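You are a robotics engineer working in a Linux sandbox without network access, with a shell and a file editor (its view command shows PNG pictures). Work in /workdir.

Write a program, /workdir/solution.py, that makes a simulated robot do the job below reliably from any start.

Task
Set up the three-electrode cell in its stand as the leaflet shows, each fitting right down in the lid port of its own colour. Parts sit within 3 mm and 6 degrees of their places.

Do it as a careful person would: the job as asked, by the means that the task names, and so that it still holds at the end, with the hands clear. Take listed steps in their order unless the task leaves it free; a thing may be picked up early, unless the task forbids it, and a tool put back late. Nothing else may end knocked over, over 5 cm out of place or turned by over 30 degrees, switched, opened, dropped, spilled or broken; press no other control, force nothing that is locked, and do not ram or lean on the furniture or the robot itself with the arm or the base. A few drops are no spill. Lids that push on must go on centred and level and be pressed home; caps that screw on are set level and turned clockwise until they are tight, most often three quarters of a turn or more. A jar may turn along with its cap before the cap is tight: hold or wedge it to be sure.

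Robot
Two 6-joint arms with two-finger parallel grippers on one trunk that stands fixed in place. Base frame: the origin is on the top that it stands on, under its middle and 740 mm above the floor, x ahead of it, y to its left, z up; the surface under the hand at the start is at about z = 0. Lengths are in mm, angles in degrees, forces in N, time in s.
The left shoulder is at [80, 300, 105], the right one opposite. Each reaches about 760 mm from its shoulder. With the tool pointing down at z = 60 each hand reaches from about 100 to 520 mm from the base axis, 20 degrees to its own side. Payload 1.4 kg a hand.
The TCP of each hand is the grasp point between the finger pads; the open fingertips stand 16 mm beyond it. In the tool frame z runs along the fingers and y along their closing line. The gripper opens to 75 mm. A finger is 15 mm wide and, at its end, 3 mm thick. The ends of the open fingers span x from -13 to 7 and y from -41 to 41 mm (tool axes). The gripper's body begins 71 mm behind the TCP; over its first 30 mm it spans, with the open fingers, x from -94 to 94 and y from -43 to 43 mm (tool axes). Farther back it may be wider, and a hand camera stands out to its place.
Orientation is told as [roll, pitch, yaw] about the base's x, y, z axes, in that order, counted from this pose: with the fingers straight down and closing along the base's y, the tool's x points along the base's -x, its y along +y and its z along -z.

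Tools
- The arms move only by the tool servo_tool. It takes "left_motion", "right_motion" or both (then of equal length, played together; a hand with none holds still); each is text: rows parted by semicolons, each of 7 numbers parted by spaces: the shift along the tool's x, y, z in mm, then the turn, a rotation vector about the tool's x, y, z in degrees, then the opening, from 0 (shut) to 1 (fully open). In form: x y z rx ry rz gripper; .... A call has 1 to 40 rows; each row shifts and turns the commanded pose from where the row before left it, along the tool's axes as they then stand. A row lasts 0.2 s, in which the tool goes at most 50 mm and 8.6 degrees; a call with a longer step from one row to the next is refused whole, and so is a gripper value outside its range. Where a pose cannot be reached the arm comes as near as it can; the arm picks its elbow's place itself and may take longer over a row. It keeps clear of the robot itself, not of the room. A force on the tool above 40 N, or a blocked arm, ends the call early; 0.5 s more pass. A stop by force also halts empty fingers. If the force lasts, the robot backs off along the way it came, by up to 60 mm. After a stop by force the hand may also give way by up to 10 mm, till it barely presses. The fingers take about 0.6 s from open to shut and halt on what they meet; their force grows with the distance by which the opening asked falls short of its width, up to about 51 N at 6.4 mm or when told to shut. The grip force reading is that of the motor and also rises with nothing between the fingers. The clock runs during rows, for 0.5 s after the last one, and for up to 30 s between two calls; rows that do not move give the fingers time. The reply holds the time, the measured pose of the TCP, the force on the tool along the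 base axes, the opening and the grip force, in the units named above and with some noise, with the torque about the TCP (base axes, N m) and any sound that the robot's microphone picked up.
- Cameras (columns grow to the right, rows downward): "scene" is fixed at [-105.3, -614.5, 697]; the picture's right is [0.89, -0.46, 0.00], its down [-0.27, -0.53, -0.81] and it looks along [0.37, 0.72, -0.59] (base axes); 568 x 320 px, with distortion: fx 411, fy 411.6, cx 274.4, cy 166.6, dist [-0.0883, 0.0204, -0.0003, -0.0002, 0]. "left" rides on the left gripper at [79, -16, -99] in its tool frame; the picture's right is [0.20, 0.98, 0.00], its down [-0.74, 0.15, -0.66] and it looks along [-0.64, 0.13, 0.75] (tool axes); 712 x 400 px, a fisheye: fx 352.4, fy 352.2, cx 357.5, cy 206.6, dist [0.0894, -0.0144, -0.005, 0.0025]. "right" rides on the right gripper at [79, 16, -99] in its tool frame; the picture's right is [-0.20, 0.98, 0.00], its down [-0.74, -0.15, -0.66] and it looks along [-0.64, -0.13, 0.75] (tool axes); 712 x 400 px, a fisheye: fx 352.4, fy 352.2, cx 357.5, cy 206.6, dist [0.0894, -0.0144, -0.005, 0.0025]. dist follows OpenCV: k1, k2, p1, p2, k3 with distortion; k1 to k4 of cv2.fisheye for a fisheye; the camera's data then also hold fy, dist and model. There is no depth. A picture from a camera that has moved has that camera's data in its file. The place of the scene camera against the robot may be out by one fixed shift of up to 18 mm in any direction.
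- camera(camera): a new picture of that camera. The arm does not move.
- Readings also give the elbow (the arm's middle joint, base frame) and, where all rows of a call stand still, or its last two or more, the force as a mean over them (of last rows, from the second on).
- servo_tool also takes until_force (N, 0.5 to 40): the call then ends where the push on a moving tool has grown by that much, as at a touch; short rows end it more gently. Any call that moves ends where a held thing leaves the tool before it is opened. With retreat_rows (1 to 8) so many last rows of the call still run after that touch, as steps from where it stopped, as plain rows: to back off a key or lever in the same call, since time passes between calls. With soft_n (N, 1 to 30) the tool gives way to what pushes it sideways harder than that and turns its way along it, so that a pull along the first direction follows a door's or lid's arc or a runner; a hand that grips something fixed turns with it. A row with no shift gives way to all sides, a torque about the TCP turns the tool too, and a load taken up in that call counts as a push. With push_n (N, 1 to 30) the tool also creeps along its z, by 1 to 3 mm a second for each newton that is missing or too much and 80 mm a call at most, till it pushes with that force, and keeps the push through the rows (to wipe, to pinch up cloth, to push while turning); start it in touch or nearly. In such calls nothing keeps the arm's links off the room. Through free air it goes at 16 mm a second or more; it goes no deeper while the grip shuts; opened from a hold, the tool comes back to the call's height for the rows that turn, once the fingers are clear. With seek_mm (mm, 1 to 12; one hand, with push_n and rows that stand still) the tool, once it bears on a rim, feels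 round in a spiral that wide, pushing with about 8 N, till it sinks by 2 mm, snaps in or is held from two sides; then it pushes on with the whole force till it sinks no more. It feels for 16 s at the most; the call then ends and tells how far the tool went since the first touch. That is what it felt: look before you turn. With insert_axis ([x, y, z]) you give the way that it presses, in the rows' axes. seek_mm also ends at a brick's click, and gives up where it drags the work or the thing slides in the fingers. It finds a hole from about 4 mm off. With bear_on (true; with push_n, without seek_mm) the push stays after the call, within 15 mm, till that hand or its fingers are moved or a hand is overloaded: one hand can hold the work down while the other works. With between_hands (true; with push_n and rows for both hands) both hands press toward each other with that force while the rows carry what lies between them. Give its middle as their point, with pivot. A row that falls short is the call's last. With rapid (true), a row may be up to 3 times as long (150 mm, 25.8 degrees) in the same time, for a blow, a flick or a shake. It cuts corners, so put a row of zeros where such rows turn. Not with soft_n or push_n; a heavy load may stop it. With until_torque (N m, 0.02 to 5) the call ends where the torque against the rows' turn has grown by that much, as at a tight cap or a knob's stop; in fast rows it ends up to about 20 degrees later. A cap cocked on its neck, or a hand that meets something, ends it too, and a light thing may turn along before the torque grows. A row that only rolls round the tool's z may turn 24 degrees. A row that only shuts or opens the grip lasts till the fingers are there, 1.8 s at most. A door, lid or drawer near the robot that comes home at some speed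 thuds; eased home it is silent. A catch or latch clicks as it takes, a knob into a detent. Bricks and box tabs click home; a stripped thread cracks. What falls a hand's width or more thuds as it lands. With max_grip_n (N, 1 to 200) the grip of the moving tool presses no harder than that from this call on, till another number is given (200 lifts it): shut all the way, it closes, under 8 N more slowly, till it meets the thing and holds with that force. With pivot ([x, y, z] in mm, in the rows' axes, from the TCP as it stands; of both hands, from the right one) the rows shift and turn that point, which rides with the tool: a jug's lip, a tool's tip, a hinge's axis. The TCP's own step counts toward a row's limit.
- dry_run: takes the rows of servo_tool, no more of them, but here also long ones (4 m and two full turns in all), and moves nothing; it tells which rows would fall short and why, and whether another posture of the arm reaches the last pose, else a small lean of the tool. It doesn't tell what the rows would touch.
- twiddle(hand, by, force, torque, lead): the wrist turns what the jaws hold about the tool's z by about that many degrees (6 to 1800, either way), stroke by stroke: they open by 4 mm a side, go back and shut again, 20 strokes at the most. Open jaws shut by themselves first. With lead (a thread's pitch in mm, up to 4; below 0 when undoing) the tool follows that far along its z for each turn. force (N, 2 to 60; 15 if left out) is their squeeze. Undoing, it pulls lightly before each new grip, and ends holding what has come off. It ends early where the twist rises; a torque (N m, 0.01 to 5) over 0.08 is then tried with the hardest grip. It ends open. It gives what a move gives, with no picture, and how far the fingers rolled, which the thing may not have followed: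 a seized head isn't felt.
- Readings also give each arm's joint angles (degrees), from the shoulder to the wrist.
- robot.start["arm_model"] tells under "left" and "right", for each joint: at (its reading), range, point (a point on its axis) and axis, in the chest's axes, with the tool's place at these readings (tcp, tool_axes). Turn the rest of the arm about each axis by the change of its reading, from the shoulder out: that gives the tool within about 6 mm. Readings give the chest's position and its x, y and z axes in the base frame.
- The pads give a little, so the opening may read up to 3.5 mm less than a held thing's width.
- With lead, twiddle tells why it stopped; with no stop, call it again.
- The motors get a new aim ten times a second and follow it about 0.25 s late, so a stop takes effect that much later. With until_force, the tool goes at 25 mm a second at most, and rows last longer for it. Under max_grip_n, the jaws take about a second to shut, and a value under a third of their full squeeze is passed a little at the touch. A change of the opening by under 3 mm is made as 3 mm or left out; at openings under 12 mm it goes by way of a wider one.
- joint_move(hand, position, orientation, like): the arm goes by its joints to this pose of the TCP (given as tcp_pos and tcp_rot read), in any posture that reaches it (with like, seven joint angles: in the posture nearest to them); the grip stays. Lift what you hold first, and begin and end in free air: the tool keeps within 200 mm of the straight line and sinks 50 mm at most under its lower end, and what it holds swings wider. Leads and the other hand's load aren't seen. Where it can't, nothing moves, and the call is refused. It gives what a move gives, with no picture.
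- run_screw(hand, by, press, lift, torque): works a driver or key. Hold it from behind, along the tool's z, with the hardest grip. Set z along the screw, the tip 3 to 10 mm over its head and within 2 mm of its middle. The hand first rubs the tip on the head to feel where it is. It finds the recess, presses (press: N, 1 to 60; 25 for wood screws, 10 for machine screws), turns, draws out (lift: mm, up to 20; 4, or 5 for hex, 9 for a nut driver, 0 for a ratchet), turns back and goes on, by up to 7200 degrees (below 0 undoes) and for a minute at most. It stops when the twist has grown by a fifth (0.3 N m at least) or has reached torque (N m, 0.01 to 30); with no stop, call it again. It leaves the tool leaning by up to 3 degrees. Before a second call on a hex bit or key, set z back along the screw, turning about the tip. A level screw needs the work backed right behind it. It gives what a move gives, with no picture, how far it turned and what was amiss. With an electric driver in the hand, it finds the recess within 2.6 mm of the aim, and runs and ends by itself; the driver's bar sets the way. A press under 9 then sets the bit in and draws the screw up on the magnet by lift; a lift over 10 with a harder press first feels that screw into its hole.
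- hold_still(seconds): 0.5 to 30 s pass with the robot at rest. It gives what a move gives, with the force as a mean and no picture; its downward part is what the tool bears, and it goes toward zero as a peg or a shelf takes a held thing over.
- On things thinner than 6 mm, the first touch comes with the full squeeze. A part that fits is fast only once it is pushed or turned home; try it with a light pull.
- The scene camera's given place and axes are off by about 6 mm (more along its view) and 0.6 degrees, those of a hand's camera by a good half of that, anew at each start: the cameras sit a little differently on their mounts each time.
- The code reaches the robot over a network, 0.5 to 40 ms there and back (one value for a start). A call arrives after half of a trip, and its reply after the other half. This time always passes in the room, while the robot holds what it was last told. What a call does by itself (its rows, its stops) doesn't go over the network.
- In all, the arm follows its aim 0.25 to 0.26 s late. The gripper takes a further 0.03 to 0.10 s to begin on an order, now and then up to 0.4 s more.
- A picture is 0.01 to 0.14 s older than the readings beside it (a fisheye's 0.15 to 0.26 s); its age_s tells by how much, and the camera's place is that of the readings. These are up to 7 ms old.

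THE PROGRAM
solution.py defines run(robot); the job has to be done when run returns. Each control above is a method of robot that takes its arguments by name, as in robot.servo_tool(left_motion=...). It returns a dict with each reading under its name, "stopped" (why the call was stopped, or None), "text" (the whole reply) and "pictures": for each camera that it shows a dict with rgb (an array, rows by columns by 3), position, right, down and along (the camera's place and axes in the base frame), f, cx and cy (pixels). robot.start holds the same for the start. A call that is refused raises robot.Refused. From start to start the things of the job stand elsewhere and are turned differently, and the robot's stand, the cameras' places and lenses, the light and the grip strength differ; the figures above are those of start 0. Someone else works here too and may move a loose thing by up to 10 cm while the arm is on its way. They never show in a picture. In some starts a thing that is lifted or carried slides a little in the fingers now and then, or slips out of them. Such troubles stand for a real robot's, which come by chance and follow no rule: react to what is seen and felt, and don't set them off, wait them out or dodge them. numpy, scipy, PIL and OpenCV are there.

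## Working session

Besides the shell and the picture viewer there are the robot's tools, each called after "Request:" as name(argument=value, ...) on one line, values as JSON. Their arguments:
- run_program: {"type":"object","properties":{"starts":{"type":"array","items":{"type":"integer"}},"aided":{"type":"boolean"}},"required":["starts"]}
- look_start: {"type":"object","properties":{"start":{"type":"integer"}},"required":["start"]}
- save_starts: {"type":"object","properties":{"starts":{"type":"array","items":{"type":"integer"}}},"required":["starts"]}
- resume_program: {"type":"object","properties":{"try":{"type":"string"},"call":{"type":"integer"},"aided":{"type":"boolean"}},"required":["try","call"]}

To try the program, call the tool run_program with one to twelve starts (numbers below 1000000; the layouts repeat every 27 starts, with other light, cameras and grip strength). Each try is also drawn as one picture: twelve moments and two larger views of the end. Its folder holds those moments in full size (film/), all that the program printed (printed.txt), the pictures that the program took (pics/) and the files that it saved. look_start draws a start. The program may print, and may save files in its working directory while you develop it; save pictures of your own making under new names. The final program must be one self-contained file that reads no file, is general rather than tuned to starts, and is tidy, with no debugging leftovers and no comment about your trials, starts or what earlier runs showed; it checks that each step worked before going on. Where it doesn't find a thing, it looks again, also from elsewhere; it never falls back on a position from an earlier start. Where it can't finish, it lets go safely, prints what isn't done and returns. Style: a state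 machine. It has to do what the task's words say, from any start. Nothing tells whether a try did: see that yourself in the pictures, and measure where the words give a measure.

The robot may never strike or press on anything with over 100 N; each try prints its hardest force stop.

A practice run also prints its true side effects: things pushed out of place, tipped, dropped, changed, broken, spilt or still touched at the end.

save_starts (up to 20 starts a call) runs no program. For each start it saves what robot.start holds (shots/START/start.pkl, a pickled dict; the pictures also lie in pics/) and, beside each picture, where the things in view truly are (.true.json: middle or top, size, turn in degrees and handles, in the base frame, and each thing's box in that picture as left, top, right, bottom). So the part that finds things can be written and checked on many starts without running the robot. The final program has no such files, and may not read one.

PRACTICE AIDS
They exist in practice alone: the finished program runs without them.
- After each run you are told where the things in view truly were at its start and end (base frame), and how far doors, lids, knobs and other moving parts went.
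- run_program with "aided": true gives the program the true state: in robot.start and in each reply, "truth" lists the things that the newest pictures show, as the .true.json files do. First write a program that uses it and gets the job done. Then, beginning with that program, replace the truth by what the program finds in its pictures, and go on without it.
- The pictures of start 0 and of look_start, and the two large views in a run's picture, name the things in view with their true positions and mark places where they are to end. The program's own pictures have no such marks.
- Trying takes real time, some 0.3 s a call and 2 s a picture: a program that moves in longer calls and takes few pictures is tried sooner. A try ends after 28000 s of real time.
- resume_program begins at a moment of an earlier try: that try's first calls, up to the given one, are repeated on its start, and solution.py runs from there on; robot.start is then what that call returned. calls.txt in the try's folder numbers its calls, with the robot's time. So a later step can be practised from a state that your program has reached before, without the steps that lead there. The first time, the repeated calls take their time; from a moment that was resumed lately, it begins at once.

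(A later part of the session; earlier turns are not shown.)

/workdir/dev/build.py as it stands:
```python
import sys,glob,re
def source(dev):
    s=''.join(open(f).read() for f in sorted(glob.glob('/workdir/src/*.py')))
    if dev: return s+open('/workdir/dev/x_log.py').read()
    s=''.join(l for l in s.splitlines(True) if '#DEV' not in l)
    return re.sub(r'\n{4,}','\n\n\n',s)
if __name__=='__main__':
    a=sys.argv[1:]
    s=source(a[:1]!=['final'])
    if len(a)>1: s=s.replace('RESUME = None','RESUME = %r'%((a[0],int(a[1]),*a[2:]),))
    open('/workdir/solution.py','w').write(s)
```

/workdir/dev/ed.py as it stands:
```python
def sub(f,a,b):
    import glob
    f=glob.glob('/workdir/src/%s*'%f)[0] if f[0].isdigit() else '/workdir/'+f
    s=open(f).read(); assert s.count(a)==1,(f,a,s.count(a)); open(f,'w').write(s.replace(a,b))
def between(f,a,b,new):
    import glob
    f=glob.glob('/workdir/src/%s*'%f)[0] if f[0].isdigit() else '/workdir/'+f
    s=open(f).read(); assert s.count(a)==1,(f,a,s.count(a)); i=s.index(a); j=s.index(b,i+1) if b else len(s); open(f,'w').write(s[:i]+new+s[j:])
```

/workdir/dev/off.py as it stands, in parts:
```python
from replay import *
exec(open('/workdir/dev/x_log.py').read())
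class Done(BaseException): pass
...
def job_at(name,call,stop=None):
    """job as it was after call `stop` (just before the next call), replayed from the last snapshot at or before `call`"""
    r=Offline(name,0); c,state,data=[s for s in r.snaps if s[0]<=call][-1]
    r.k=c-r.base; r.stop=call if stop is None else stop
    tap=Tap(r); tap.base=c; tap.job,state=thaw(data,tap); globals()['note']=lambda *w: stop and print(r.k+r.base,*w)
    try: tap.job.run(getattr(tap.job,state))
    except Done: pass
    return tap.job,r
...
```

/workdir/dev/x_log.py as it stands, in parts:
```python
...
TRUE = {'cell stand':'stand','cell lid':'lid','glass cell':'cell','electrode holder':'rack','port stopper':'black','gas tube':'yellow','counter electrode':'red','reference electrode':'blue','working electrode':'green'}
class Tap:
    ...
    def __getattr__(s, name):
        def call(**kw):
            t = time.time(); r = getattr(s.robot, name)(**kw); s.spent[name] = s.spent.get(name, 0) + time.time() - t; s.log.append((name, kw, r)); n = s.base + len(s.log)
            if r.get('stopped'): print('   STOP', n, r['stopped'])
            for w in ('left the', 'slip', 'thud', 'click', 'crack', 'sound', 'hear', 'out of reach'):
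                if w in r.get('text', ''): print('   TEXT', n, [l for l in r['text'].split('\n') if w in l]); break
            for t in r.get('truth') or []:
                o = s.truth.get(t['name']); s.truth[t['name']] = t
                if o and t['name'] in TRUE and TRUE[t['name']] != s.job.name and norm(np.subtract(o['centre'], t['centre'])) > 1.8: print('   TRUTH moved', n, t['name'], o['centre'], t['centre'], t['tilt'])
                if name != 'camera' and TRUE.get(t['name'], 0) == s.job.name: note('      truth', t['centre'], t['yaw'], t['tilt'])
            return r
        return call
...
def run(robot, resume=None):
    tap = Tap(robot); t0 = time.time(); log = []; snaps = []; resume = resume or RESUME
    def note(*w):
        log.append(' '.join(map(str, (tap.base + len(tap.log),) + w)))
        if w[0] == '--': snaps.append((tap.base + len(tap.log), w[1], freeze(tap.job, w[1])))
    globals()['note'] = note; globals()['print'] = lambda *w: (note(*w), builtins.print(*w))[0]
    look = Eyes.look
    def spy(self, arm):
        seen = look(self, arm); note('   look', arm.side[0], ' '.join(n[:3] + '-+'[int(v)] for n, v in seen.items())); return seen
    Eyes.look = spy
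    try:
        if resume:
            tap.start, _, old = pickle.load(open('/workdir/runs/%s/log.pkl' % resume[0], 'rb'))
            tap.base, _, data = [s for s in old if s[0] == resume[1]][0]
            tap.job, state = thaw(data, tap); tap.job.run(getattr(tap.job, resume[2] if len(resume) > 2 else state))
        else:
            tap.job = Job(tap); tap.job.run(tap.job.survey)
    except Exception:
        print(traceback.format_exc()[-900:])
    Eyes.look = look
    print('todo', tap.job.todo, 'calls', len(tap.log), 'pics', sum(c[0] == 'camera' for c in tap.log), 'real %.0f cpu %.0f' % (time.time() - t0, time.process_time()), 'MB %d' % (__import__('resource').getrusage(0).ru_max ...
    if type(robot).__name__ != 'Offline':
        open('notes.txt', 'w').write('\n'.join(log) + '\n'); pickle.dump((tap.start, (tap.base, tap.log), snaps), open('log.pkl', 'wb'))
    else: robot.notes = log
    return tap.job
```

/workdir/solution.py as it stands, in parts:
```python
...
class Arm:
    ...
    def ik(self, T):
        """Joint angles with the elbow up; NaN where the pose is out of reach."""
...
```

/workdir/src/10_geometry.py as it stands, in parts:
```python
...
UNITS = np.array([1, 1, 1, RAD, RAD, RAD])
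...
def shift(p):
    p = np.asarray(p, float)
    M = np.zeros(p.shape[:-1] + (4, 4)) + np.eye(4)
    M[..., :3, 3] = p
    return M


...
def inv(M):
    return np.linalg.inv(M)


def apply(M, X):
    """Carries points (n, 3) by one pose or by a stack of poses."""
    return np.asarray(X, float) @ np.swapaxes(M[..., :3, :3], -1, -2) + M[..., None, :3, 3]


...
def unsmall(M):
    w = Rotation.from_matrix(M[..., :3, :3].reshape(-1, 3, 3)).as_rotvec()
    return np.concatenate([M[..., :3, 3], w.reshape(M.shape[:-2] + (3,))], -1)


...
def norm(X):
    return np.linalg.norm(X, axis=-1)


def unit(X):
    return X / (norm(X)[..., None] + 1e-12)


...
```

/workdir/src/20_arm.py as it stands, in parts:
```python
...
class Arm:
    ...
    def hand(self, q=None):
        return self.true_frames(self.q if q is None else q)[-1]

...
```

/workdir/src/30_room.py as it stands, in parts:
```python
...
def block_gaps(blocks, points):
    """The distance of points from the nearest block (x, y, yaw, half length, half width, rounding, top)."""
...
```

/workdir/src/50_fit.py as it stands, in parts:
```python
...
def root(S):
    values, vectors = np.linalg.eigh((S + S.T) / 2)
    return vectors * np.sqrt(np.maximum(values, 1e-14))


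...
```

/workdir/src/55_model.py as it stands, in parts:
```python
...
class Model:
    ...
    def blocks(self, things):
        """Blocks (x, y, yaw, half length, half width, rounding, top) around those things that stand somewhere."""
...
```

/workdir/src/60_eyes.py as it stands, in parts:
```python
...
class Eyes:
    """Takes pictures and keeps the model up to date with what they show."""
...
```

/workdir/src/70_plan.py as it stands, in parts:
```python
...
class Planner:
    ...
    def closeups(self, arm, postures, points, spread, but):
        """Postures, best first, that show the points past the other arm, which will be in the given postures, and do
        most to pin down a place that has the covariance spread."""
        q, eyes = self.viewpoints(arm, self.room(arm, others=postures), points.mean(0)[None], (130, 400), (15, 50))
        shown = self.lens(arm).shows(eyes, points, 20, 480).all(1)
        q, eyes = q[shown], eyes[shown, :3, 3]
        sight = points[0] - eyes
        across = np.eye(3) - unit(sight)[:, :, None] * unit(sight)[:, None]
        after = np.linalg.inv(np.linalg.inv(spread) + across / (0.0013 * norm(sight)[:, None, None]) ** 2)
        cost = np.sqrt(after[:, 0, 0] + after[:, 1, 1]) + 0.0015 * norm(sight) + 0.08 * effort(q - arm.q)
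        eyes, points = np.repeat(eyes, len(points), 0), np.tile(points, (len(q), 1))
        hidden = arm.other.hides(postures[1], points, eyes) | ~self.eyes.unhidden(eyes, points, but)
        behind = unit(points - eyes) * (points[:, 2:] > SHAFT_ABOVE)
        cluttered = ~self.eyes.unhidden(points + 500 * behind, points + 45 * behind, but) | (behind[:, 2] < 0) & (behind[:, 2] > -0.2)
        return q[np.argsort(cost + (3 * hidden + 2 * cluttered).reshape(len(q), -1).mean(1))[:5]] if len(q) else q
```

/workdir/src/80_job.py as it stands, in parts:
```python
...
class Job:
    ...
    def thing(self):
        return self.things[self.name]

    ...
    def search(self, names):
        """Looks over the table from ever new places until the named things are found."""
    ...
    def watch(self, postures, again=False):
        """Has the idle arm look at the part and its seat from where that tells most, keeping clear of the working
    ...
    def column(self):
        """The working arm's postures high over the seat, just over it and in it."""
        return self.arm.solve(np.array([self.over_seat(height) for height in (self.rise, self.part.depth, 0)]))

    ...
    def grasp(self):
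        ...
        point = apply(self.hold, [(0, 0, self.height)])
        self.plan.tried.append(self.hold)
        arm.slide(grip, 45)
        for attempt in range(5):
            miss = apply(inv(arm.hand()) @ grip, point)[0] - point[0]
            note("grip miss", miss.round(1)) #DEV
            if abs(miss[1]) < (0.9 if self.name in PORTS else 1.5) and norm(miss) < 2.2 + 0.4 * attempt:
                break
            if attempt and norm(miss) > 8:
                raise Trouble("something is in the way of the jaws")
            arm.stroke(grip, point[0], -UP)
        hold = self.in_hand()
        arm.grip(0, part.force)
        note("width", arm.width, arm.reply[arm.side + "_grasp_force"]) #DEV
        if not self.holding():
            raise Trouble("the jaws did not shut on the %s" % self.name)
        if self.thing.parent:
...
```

```bash
cd /workdir/dev && python3 - <<'E'
from ed import *
between('70','''        behind = unit(points - eyes) * (points''',None,'''        behind = points[:, None] + unit(points - eyes)[:, None] * np.arange(40, 600, 20)[:, None]
        clutter = self.model.blocks([thing for thing in self.things.values() if thing.root().name != "stand"])
        busy = ((block_gaps(clutter, behind) < 8) & (behind[..., 2] > 0)).any(1) | (behind[:, -1, 2] > 0)
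        return q[np.argsort(cost + (3 * hidden + 1.5 * busy).reshape(len(q), -1).mean(1))[:5]] if len(q) else q
''')
sub('70','''        """Postures, best first, that show the points past the other arm, which will be in the given postures, and do
        most to pin down a place that has the covariance spread."""''','''        """Postures, best first, that show the points against a plain ground and past the other arm, which will be in
        the given postures, and do most to pin down a place that has the covariance spread."""''')
sub('80','if attempt and norm(miss) > 8:','if attempt and norm(miss) > 9:')
sub('dev/x_log.py','''                if name != 'camera' and TRUE.get(t['name'], 0) == s.job.name: note('      truth', t['centre'], t['yaw'], t['tilt'])
''','''                if TRUE.get(t['name'], 0) == s.job.name and s.job.thing.parent is s.job.arm:
                    a = s.job.arm; H = shift(r[a.side + '_tcp_pos']) if name != 'camera' else None
                    if H is not None:
                        H[:3, :3] = Rotation.from_euler('xyz', r[a.side + '_tcp_rot'], degrees=True).as_matrix() * [-1, 1, -1]; H = a.hand(a.ik(H))
                    note('      truth', t['centre'], t['yaw'], t['tilt'], 'inhand', apply(inv(a.hand() if H is None else H), [t['centre']])[0].round(1))
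''')
sub('dev/x_log.py','''    Eyes.look = spy
''','''    Eyes.look = spy
    oldfit = Eyes.fit
    def spyfit(self, view, thing, M, spread):
        f = oldfit(self, view, thing, M, spread)
        if isinstance(thing.parent, Arm) and f.count > 5: note('      fit', thing.name, '%.2f n%d su%.0f' % (f.support, f.count, f.surprise), (unsmall(inv(M) @ f.M) / UNITS).round(1))
        return f
    Eyes.fit = spyfit
''')
sub('dev/x_log.py','''    Eyes.look = look
    print''','''    Eyes.look, Eyes.fit = look, oldfit
    print''')
E
cd ..; python3 dev/build.py; cd dev; python3 - <<'E' 2>&1 | tail -5 | cut -c1-200
from off import *
j,r=job_at('021_start2004',119)
t0=time.time()
class R:
    def __getattr__(s,n): raise Done
j.robot=j.eyes.robot=R()
for a in j.arms: a.robot=j.robot
try: j.watch(j.column())
except Done: print('ok',time.time()-t0)
E
```

```text
-- align yellow
ok 0.7733218669891357
```

Request:
run_program(starts=[1006,2004,2005,2006,2007,2008,2009,2010], aided=true)

```text
start 1006: the program ran to its end; ended at 591 s after 241 calls; force stops 0; side effects: none; picture: runs/022_start1006/film.png
truly, at the start (base frame, mm): cell stand middle [248.0, -237.0, 18.0], turned 152.0 degrees; glass cell middle [204.0, -101.0, 35.0], turned -117.0 degrees; cell lid middle [490.0, -58.0, 10.0], turned 36.0 degrees; port stopper middle [263.0, -487.0, 77.0], turned -122.0 degrees; gas tube middle [220.0, -555.0, 66.0], turned -122.0 degrees; counter electrode middle [306.0, -420.0, 73.0], turned -122.0 degrees; reference electrode middle [241.0, -521.0, 80.0], turned -122.0 degrees; working electrode middle [284.0, -454.0, 87.0], turned -122.0 degrees; electrode holder middle [263.0, -487.0, 39.0], turned -122.0 degrees; box of nitrile gloves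 middle [660.0, 200.0, 33.0], turned -86.0 degrees; leaflet middle [558.0, -369.0, 133.0], turned -84.0 degrees
truly, at the end (base frame, mm): cell stand middle [248.0, -237.0, 18.0], turned 152.0 degrees; glass cell middle [249.0, -237.0, 50.0], turned -163.0 degrees; cell lid middle [249.0, -238.0, 85.0], turned 152.0 degrees; port stopper middle [257.0, -222.0, 94.0], turned 29.0 degrees; gas tube middle [240.0, -253.0, 83.0], turned -80.0 degrees; counter electrode middle [264.0, -246.0, 90.0], turned -66.0 degrees; reference electrode middle [234.0, -230.0, 97.0], turned -54.0 degrees; working electrode middle [249.0, -238.0, 104.0], turned -88.0 degrees; electrode holder middle [263.0, -487.0, 39.0], turned -122.0 degrees; leaflet middle [558.0, -369.0, 133.0], turned -84.0 degrees
The cell is set up.
todo [] calls 241 pics 90 real 1069 cpu 115 MB 629 {'ser': 744, 'cam': 189}

start 2004: the program ran to its end; ended at 550 s after 227 calls; force stops 0; side effects: none; picture: runs/022_start2004/film.png
truly, at the start (base frame, mm): cell stand middle [303.0, -306.0, 18.0], turned 170.0 degrees; glass cell middle [159.0, -112.0, 35.0], turned -131.0 degrees; cell lid middle [333.0, -32.0, 10.0], turned 141.0 degrees; port stopper middle [242.0, -563.0, 77.0], turned -128.0 degrees; gas tube middle [193.0, -626.0, 66.0], turned -128.0 degrees; counter electrode middle [292.0, -500.0, 73.0], turned -128.0 degrees; reference electrode middle [217.0, -594.0, 80.0], turned -128.0 degrees; working electrode middle [267.0, -531.0, 87.0], turned -128.0 degrees; leaflet middle [533.0, -415.0, 133.0], turned -99.0 degrees; box of nitrile gloves middle [660.0, 200.0, 33.0], turned -86.0 degrees; electrode holder middle [242.0, -563.0, 39.0], turned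 -128.0 degrees
truly, at the end (base frame, mm): cell stand middle [303.0, -306.0, 18.0], turned 170.0 degrees; glass cell middle [304.0, -307.0, 50.0], turned -175.0 degrees; cell lid middle [304.0, -307.0, 85.0], turned 170.0 degrees; port stopper middle [307.0, -290.0, 94.0], turned 10.0 degrees; gas tube middle [301.0, -324.0, 83.0], turned -102.0 degrees; counter electrode middle [321.0, -310.0, 90.0], turned -22.0 degrees; reference electrode middle [287.0, -304.0, 97.0], turned -66.0 degrees; working electrode middle [304.0, -307.0, 104.0], turned -90.0 degrees; electrode holder middle [242.0, -563.0, 39.0], turned -128.0 degrees; leaflet middle [533.0, -415.0, 133.0], turned -99.0 degrees
The cell is set up.
todo [] calls 227 pics 84 real 1064 cpu 101 MB 638 {'ser': 762, 'cam': 182}

start 2005: the program ran to its end; ended at 537 s after 206 calls; force stops 0; side effects: none; picture: runs/022_start2005/film.png
truly, at the start (base frame, mm): cell stand middle [248.0, -237.0, 18.0], turned 152.0 degrees; glass cell middle [204.0, -101.0, 35.0], turned -117.0 degrees; cell lid middle [490.0, -58.0, 10.0], turned 36.0 degrees; port stopper middle [263.0, -487.0, 77.0], turned -122.0 degrees; gas tube middle [220.0, -555.0, 66.0], turned -122.0 degrees; counter electrode middle [306.0, -420.0, 73.0], turned -122.0 degrees; reference electrode middle [241.0, -521.0, 80.0], turned -122.0 degrees; working electrode middle [284.0, -454.0, 87.0], turned -122.0 degrees; electrode holder middle [263.0, -487.0, 39.0], turned -122.0 degrees; box of nitrile gloves middle [660.0, 200.0, 33.0], turned -86.0 degrees
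truly, at the end (base frame, mm): cell stand middle [248.0, -237.0, 18.0], turned 152.0 degrees; glass cell middle [248.0, -237.0, 50.0], turned -150.0 degrees; cell lid middle [248.0, -237.0, 85.0], turned 152.0 degrees; port stopper middle [257.0, -222.0, 94.0], turned 30.0 degrees; gas tube middle [241.0, -253.0, 83.0], turned -84.0 degrees; counter electrode middle [264.0, -245.0, 90.0], turned -55.0 degrees; reference electrode middle [233.0, -229.0, 97.0], turned -52.0 degrees; working electrode middle [249.0, -237.0, 104.0], turned -87.0 degrees; electrode holder middle [263.0, -487.0, 39.0], turned -122.0 degrees; leaflet middle [558.0, -369.0, 133.0], turned -84.0 degrees
The cell is set up.
todo [] calls 206 pics 82 real 1055 cpu 131 MB 655 {'ser': 725, 'cam': 181}

start 2006: the program ran to its end; ended at 459 s after 201 calls; force stops 0; side effects: none; picture: runs/022_start2006/film.png
truly, at the start (base frame, mm): cell stand middle [253.0, -212.0, 18.0], turned 144.0 degrees; glass cell middle [413.0, -270.0, 35.0], turned -48.0 degrees; cell lid middle [170.0, -62.0, 10.0], turned -178.0 degrees; port stopper middle [181.0, -468.0, 77.0], turned -91.0 degrees; gas tube middle [180.0, -548.0, 66.0], turned -91.0 degrees; counter electrode middle [182.0, -388.0, 73.0], turned -91.0 degrees; reference electrode middle [181.0, -508.0, 80.0], turned -91.0 degrees; working electrode middle [182.0, -428.0, 87.0], turned -91.0 degrees; leaflet middle [587.0, -379.0, 133.0], turned -93.0 degrees; box of nitrile gloves middle [660.0, 200.0, 33.0], turned -86.0 degrees; electrode holder middle [181.0, -468.0, 39.0], turned -91.0 degrees
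truly, at the end (base frame, mm): cell stand middle [253.0, -212.0, 18.0], turned 144.0 degrees; glass cell middle [253.0, -212.0, 50.0], turned -42.0 degrees; cell lid middle [254.0, -213.0, 85.0], turned 144.0 degrees; port stopper middle [264.0, -199.0, 94.0], turned 37.0 degrees; gas tube middle [244.0, -227.0, 83.0], turned 32.0 degrees; counter electrode middle [268.0, -223.0, 90.0], turned -14.0 degrees; reference electrode middle [240.0, -202.0, 97.0], turned -3.0 degrees; working electrode middle [254.0, -213.0, 104.0], turned -41.0 degrees; electrode holder middle [181.0, -468.0, 39.0], turned -91.0 degrees; leaflet middle [587.0, -379.0, 133.0], turned -93.0 degrees
The cell is set up.
todo [] calls 201 pics 79 real 914 cpu 80 MB 664 {'ser': 645, 'cam': 177}

start 2007: the program ran to its end; ended at 502 s after 212 calls; force stops 0; side effects: none; picture: runs/022_start2007/film.png
truly, at the start (base frame, mm): cell stand middle [236.0, 209.0, 18.0], turned -27.0 degrees; glass cell middle [171.0, 343.0, 35.0], turned 77.0 degrees; cell lid middle [195.0, 533.0, 10.0], turned 35.0 degrees; port stopper middle [186.0, -30.0, 77.0], turned -59.0 degrees; gas tube middle [227.0, -98.0, 66.0], turned -59.0 degrees; counter electrode middle [144.0, 38.0, 73.0], turned -59.0 degrees; reference electrode middle [206.0, -64.0, 80.0], turned -59.0 degrees; working electrode middle [165.0, 4.0, 87.0], turned -59.0 degrees; cap middle [660.0, -260.0, 129.0], turned -80.0 degrees; leaflet middle [601.0, 108.0, 133.0], turned -110.0 degrees; lab bottle middle [660.0, -260.0, 68.0], turned -80.0 degrees; conical flask middle [660.0, -380.0, 73.0], turned -90.0 degrees; electrode holder middle [186.0, -30.0, 39.0], turned -59.0 degrees
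truly, at the end (base frame, mm): cell stand middle [236.0, 209.0, 18.0], turned -27.0 degrees; glass cell middle [237.0, 209.0, 50.0], turned -16.0 degrees; cell lid middle [237.0, 210.0, 85.0], turned -26.0 degrees; port stopper middle [230.0, 194.0, 94.0], turned -39.0 degrees; gas tube middle [245.0, 226.0, 83.0], turned -32.0 degrees; counter electrode middle [221.0, 217.0, 90.0], turned 4.0 degrees; reference electrode middle [253.0, 202.0, 97.0], turned -16.0 degrees; working electrode middle [237.0, 210.0, 104.0], turned -16.0 degrees; electrode holder middle [186.0, -30.0, 39.0], turned -59.0 degrees; cap middle [660.0, -260.0, 129.0], turned -80.0 degrees; conical flask middle [660.0, -380.0, 73.0], turned -90.0 degrees
The cell is set up.
todo [] calls 212 pics 81 real 957 cpu 82 MB 667 {'ser': 685, 'cam': 176}

start 2008: the program ran to its end; ended at 556 s after 256 calls; force stops 0; side effects: none; picture: runs/022_start2008/film.png
truly, at the start (base frame, mm): cell stand middle [298.0, -299.0, 18.0], turned 19.0 degrees; glass cell middle [177.0, -153.0, 35.0], turned -120.0 degrees; cell lid middle [266.0, -27.0, 10.0], turned -1.0 degrees; port stopper middle [245.0, -514.0, 77.0], turned -69.0 degrees; gas tube middle [273.0, -589.0, 66.0], turned -69.0 degrees; counter electrode middle [216.0, -439.0, 73.0], turned -69.0 degrees; reference electrode middle [259.0, -552.0, 80.0], turned -69.0 degrees; working electrode middle [231.0, -477.0, 87.0], turned -69.0 degrees; leaflet middle [572.0, -410.0, 133.0], turned -71.0 degrees; electrode holder middle [245.0, -514.0, 39.0], turned -69.0 degrees; box of nitrile gloves middle [660.0, 200.0, 33.0], turned -86.0 degrees
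truly, at the end (base frame, mm): cell stand middle [298.0, -299.0, 18.0], turned 19.0 degrees; glass cell middle [299.0, -300.0, 50.0], turned -133.0 degrees; cell lid middle [299.0, -300.0, 85.0], turned 21.0 degrees; port stopper middle [306.0, -316.0, 94.0], turned 6.0 degrees; gas tube middle [293.0, -284.0, 83.0], turned 17.0 degrees; counter electrode middle [283.0, -306.0, 90.0], turned 11.0 degrees; reference electrode middle [316.0, -294.0, 97.0], turned -13.0 degrees; working electrode middle [299.0, -300.0, 104.0], turned -3.0 degrees; electrode holder middle [245.0, -514.0, 39.0], turned -69.0 degrees; leaflet middle [572.0, -410.0, 133.0], turned -71.0 degrees
Setback: the red did not go in.
Setback: the red did not go in.
The cell is set up.
todo [] calls 256 pics 97 real 1101 cpu 89 MB 659 {'ser': 791, 'cam': 204}

start 2009: the program ran to its end; ended at 544 s after 222 calls; force stops 0; side effects: none; picture: runs/022_start2009/film.png
truly, at the start (base frame, mm): cell stand middle [371.0, -222.0, 18.0], turned 97.0 degrees; glass cell middle [224.0, -214.0, 35.0], turned -133.0 degrees; cell lid middle [197.0, -14.0, 10.0], turned -136.0 degrees; port stopper middle [263.0, -505.0, 77.0], turned -100.0 degrees; gas tube middle [250.0, -584.0, 66.0], turned -100.0 degrees; counter electrode middle [277.0, -427.0, 73.0], turned -100.0 degrees; reference electrode middle [256.0, -545.0, 80.0], turned -100.0 degrees; working electrode middle [270.0, -466.0, 87.0], turned -100.0 degrees; electrode holder middle [263.0, -505.0, 39.0], turned -100.0 degrees; box of nitrile gloves middle [660.0, 200.0, 33.0], turned -86.0 degrees
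truly, at the end (base frame, mm): cell stand middle [371.0, -222.0, 18.0], turned 97.0 degrees; glass cell middle [371.0, -222.0, 50.0], turned -43.0 degrees; cell lid middle [371.0, -222.0, 85.0], turned 97.0 degrees; port stopper middle [388.0, -220.0, 94.0], turned 22.0 degrees; gas tube middle [354.0, -224.0, 83.0], turned 23.0 degrees; counter electrode middle [374.0, -239.0, 90.0], turned -59.0 degrees; reference electrode middle [369.0, -205.0, 97.0], turned -30.0 degrees; working electrode middle [371.0, -222.0, 104.0], turned -10.0 degrees; electrode holder middle [263.0, -505.0, 39.0], turned -100.0 degrees; leaflet middle [613.0, -222.0, 133.0], turned -98.0 degrees
The cell is set up.
todo [] calls 222 pics 82 real 1053 cpu 93 MB 630 {'ser': 756, 'cam': 191}

start 2010: the program ran to its end; ended at 587 s after 246 calls; force stops 0; side effects: none; picture: runs/022_start2010/film.png
truly, at the start (base frame, mm): cell stand middle [284.0, -316.0, 18.0], turned 19.0 degrees; glass cell middle [280.0, -172.0, 35.0], turned 152.0 degrees; cell lid middle [178.0, -59.0, 10.0], turned -80.0 degrees; port stopper middle [292.0, -552.0, 77.0], turned -73.0 degrees; gas tube middle [315.0, -628.0, 66.0], turned -73.0 degrees; counter electrode middle [269.0, -475.0, 73.0], turned -73.0 degrees; reference electrode middle [304.0, -590.0, 80.0], turned -73.0 degrees; working electrode middle [281.0, -514.0, 87.0], turned -75.0 degrees; electrode holder middle [292.0, -552.0, 39.0], turned -73.0 degrees; box of nitrile gloves middle [660.0, 200.0, 33.0], turned -86.0 degrees
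truly, at the end (base frame, mm): cell stand middle [284.0, -316.0, 18.0], turned 19.0 degrees; glass cell middle [284.0, -317.0, 50.0], turned 127.0 degrees; cell lid middle [283.0, -317.0, 85.0], turned 20.0 degrees; port stopper middle [289.0, -334.0, 94.0], turned 0.0 degrees; gas tube middle [278.0, -301.0, 83.0], turned 10.0 degrees; counter electrode middle [267.0, -323.0, 90.0], turned -52.0 degrees; reference electrode middle [300.0, -311.0, 97.0], turned -28.0 degrees; working electrode middle [283.0, -317.0, 104.0], turned -14.0 degrees; electrode holder middle [292.0, -552.0, 39.0], turned -73.0 degrees; leaflet middle [592.0, -392.0, 133.0], turned -100.0 degrees
   TRUTH moved 160 gas tube [279.0, -298.0, 83.0] [280.0, -300.0, 83.0] 0
The cell is set up.
todo [] calls 246 pics 87 real 1118 cpu 107 MB 642 {'ser': 811, 'cam': 184}
```

```bash
cd /workdir/dev && cat > slid.py <<'E'
import sys,glob,re,numpy as np,os
for a in sys.argv[1:]:
  for f in sorted(glob.glob('/workdir/runs/%s*/notes.txt'%a)):
    last=None; st=None; out=[]
    for l in open(f):
        w=l.split()
        if len(w)>3 and w[1]=='--':
            st=w[2:4]
            if w[2] in('grasp',): last=None
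        m=re.search(r'truth (\[.*?\]) (\S+) (\S+) inhand \[(.*)\]',l)
        if m:
            p=np.array(m.group(4).split(),float)
            if last is not None and np.linalg.norm(p-last)>2.6: out.append('%s %s %s d=%s tilt %s'%(w[0],*st,(p-last).round(1),m.group(3)))
            last=p
    print(f.split('/')[-2],*out,sep='\n    ')
E
python3 slid.py 022 | cut -c1-120 | head -70
```

```text
022_start1006
    45 align cell d=[2.6 0.3 6.2] tilt 2
    71 carry lid d=[ 0.4  7.1 -0.6] tilt 1
    90 release lid d=[0.7 0.3 3.2] tilt 0
    102 carry black d=[ 3.1 -0.7 -0.1] tilt 0
    189 carry blue d=[ 2.9  2.8 -0.2] tilt 4
022_start2004
    51 carry lid d=[1.8 0.8 2.4] tilt 2
    64 lower lid d=[-6.3 -1.7  2. ] tilt 0
    76 carry black d=[-18.  -22.4   7.6] tilt 0
    109 carry yellow d=[10.2 -9.3 -4. ] tilt 1
    134 carry red d=[ -5.6 -25.3   3.4] tilt 0
    168 carry blue d=[  4.6 -23.7  -0.8] tilt 1
    201 carry green d=[  5.1 -14.4  -1.7] tilt 1
022_start2005
    31 lower cell d=[-0.8 -4.6  0.3] tilt 0
    77 carry black d=[ -3.5 -13.8   2.2] tilt 0
    103 carry yellow d=[10.7 -4.8 -4.8] tilt 1
    128 carry red d=[ 6.5 -6.8 -2.9] tilt 1
    154 carry blue d=[10.5 -9.4 -4.9] tilt 1
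    180 carry green d=[ 5.5 -5.9 -5.4] tilt 0
    184 align green d=[-1.6  1.3 -1.7] tilt 0
022_start2006
    49 carry lid d=[-3.   1.4  1. ] tilt 0
    75 carry black d=[-0.4 -3.7  1.2] tilt 0
    90 release black d=[ 1.2 -0.3  2.8] tilt 0
    101 carry yellow d=[-1.1 -4.4  2.8] tilt 1
022_start2007
    22 align cell d=[ 0.6 -2.8  0.1] tilt 0
    44 carry lid d=[3.5 9.5 0.8] tilt 1
    71 carry black d=[-7.1  3.1  3.7] tilt 0
    98 carry yellow d=[-10.1   4.6   5.8] tilt 0
    124 carry red d=[-10.8   2.4   6.5] tilt 0
    152 carry blue d=[-9.   5.4  7. ] tilt 0
    156 align blue d=[ 0.6  3.3 -1.4] tilt 1
    181 carry green d=[-6.3  4.   8.4] tilt 0
    187 align green d=[-1.1  0.  -2.9] tilt 1
022_start2008
    45 carry lid d=[-2.6  2.8  1.3] tilt 0
    73 carry black d=[-0.8 -8.2  0.8] tilt 1
    100 carry yellow d=[ 1.2 -8.1  2.4] tilt 1
    129 carry red d=[  6.3 -11.9  -3.7] tilt 0
    135 align red d=[2.6 1.8 1.5] tilt 1
    146 carry red d=[-2.5  5.1  1.2] tilt 0
    163 carry red d=[ 2.9 -6.1 -2.1] tilt 0
    165 carry red d=[0.2 3.5 0.5] tilt 0
    203 carry blue d=[  4.7 -11.4  -0.9] tilt 1
    207 align blue d=[1.4 2.5 1.9] tilt 1
    210 align blue d=[ 0.2  2.  -3. ] tilt 1
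    232 carry green d=[  5.  -10.1  -4.1] tilt 1
022_start2009
    25 align cell d=[0.7 6.  0.5] tilt 1
    45 carry lid d=[  1.  -12.4  -1.5] tilt 0
    75 carry black d=[ 2.6 -8.1 -1.4] tilt 0
    105 carry yellow d=[  3.1 -10.2  -0.3] tilt 0
    131 carry red d=[ 4.6 -3.9 -1.7] tilt 0
    135 align red d=[ 2.6 -0.4 -0.3] tilt 0
    163 carry blue d=[ 9.7 -4.2 -4.3] tilt 1
    189 carry green d=[ 7.6  0.1 -5.9] tilt 0
022_start2010
    20 carry cell d=[-4.8 -2.6  1. ] tilt 0
    24 align cell d=[1.  3.6 0.5] tilt 1
    53 carry lid d=[ 8.9 10.3 -4.2] tilt 0
    83 carry black d=[ 9.4  0.  -3.5] tilt 1
    93 enter black d=[-0.4 -2.7  0.4] tilt 3
    110 carry yellow d=[11.4  1.7 -4.9] tilt 0
    126 release yellow d=[2.4 1.3 1.9] tilt 0
    137 carry red d=[ 4.3  0.1 -1.8] tilt 0
    176 carry blue d=[ 8.3 -2.7 -5.2] tilt 1
    206 carry green d=[ 8.4  0.9 -8.5] tilt 0
```

```bash
cd /workdir/runs && sed -n '/-- lift red/,/-- lower red/p' 022_start2008/notes.txt | cut -c1-130 | head -90
```

```text
127 -- lift red
128       truth [217.0, -439.0, 160.0] -69.0 1 inhand [ 7.8  5.1 51.9]
128 -- carry red
129       truth [281.0, -304.0, 198.0] 11.0 0 inhand [14.1 -6.8 48.2]
130       truth [281.0, -304.0, 198.0] 11.0 0 inhand [13.9 -7.3 48.8]
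130       fit red 0.89 n42 su1 [-0.9 -0.1  0.4  0.1  1.   0. ]
130    look r yel+ red+
131       truth [281.0, -304.0, 198.0] 11.0 0 inhand [14.4 -7.6 48.9]
132       truth [281.0, -304.0, 198.0] 11.0 0 inhand [14.4 -7.8 48.8]
132    look l sta+ lid+ gre+ rac+ cel+ yel+
132 -- align red
133       truth [283.0, -304.0, 158.0] 11.0 1 inhand [14.3 -7.8 49. ]
134       truth [283.0, -304.0, 158.0] 11.0 1 inhand [14.2 -7.7 49.1]
134       fit red 1.00 n28 su12 [ 1.7 -1.   2.6 -0.  -1.1  0.1]
134    look l sta+ lid+ gre+ rac+ cel+ yel+ red+
134 offset [ 0.81  6.62 71.6 ] [0.17 0.89 0.3 ] lean 0.9
135       truth [283.0, -304.0, 158.0] 11.0 1 inhand [16.8 -5.9 50.6]
136       truth [283.0, -304.0, 158.0] 11.0 1 inhand [16.8 -5.9 50.4]
136       fit red 0.94 n36 su9 [ 0.8 -0.7  0.1  0.  -0.1  0. ]
136    look l sta+ lid+ cel+ bla+ yel+ red+
136 offset [ 1.2   5.25 71.17] [0.13 0.6  0.27] lean 0.9
137       truth [283.0, -304.0, 158.0] 11.0 1 inhand [16.7 -5.8 50.4]
138       truth [283.0, -304.0, 158.0] 11.0 1 inhand [16.5 -5.8 50.2]
138       fit red 0.94 n33 su13 [-0.5 -1.   0.   0.2 -0.3  0. ]
138    look l sta+ lid+ bla+ yel+ red+
139       truth [285.0, -309.0, 172.0] 11.0 0 inhand [14.5 -4.3 50.2]
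140       truth [284.0, -307.0, 154.0] 11.0 0 inhand [15.9 -4.4 49.7]
140    stroke [ 0.57  0.2  66.53] lean 0.1
141       truth [284.0, -307.0, 154.0] 11.0 0 inhand [15.8 -4.6 49.6]
141       fit red 0.94 n32 su5 [-0.6 -0.2 -0.2  0.1 -0.2 -0. ]
141    look l sta+ lid+ bla+ yel+ red+
141 offset [-0.08  0.67 66.44] [0.14 0.45 0.31] lean 0.0
141 -- enter red
142       truth [285.0, -311.0, 172.0] 10.0 0 inhand [14.  -4.9 50.1]
143       truth [284.0, -307.0, 152.0] 11.0 2 inhand [14.9 -4.7 49.9]
143 entered [ 1.17 -0.62 64.08] [-2.8  1.   4.4]
144       truth [284.0, -307.0, 152.0] 11.0 2 inhand [14.8 -5.  49.9]
144       fit red 0.94 n32 su0 [ 0.1 -0.2 -0.1  0.  -0.2 -0. ]
144    look l sta+ lid+ bla+ yel+ red+
144 seen [ 1.92 -0.54 63.88] lean 1.8
144 Setback: the red did not go in.
144 -- recover red
145       truth [284.0, -307.0, 166.0] 11.0 2 inhand [15.  -5.7 49.8]
145 -- carry red
146       truth [284.0, -310.0, 216.0] -41.0 0 inhand [12.5 -0.6 51. ]
147       truth [284.0, -310.0, 216.0] -41.0 0 inhand [11.2 -0.9 51.1]
147       fit red 0.93 n41 su1 [-0.1 -0.1 -0.3 -0.3  0.8  0. ]
147    look r gre+ blu+ rac+ red+
148       truth [284.0, -310.0, 216.0] -41.0 0 inhand [ 9.5 -0.8 50.3]
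149       truth [284.0, -310.0, 216.0] -41.0 0 inhand [ 9.6 -0.9 50.2]
149       fit red 0.88 n48 su8 [-0.3 -0.9 -0.1  0.5 -0.9  0.1]
149    look l sta+ lid+ blu- rac- cel+ bla+ yel+ red+
149 -- align red
150       truth [287.0, -311.0, 159.0] -41.0 1 inhand [ 9.3  0.2 50.6]
151       truth [287.0, -311.0, 159.0] -41.0 1 inhand [ 9.5 -0.2 51. ]
151       fit red 0.96 n53 su1 [ 0.3  0.3  0.7  0.1 -0.1 -0. ]
151    look l sta+ lid+ blu- rac- cel+ bla+ yel+ red+
151 offset [ 1.31 -0.26 70.48] [0.2  0.8  0.24] lean 0.7
152       truth [287.0, -311.0, 159.0] -41.0 1 inhand [10.3 -0.3 51.4]
153       truth [287.0, -311.0, 159.0] -41.0 1 inhand [10.2 -0.3 51.3]
153       fit red 0.92 n48 su59 [ 4.  -2.1  0.4  0.  -0.1 -0.1]
153       fit red 0.90 n48 su4 [-0.6 -1.3  4.6 -0.1 -1.  -0.2]
153    look l sta+ lid+ bla+ yel+ red+
153 offset [ 0.29 -1.31 75.14] [0.38 0.95 0.74] lean 1.6
154       truth [287.0, -311.0, 159.0] -41.0 1 inhand [10.6  0.2 51.2]
155       truth [287.0, -311.0, 159.0] -41.0 1 inhand [10.4  0.2 51.1]
155       fit red 0.97 n42 su45 [ 4.7  0.3 -4.6 -0.2  0.3  0.6]
155       fit red 0.97 n42 su3 [ 2.9  1.5 -3.4 -0.   0.6  0.1]
155    look l sta+ lid+ gre+ blu- rac+ cel+ bla+ yel+ red+
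156       truth [285.0, -315.0, 171.0] -42.0 0 inhand [10.  -0.8 51.6]
157       truth [284.0, -310.0, 154.0] -41.0 0 inhand [10.3 -1.5 51.2]
157    stroke [-0.02  0.69 66.83] lean 0.3
158       truth [284.0, -310.0, 154.0] -41.0 0 inhand [10.2 -1.5 51.3]
158       fit red 1.00 n40 su3 [-0.1 -0.3  0.1 -0.2  0.2  0.1]
158    look l sta+ lid+ gre+ blu+ rac+ cel+ bla+ yel+ red+
158 offset [-0.6   0.37 66.92] [0.15 0.8  0.35] lean 0.4
158 -- enter red
159       truth [284.0, -312.0, 171.0] -41.0 1 inhand [10.7 -1.1 50.4]
160       truth [284.0, -310.0, 152.0] -42.0 2 inhand [10.6 -1.1 50.3]
160 entered [ 0.75  0.13 64.17] [-1.9  0.2  6.5]
161       truth [284.0, -310.0, 152.0] -42.0 2 inhand [10.5 -1.2 50.4]
161       fit red 0.97 n40 su0 [ 0.4  0.1  0.5 -0.1  0.1  0. ]
161    look l sta+ lid+ gre+ blu+ rac+ bla+ yel+ red+
161 seen [ 0.8  -0.31 64.57] lean 1.4
161 Setback: the red did not go in.
161 -- recover red
162       truth [285.0, -310.0, 167.0] -42.0 2 inhand [11.2 -0.1 50.8]
162 -- carry red
163       truth [283.0, -309.0, 195.0] 10.0 0 inhand [14.1 -6.2 48.7]
164       truth [283.0, -309.0, 195.0] 10.0 0 inhand [14.4 -7.  48.8]
```

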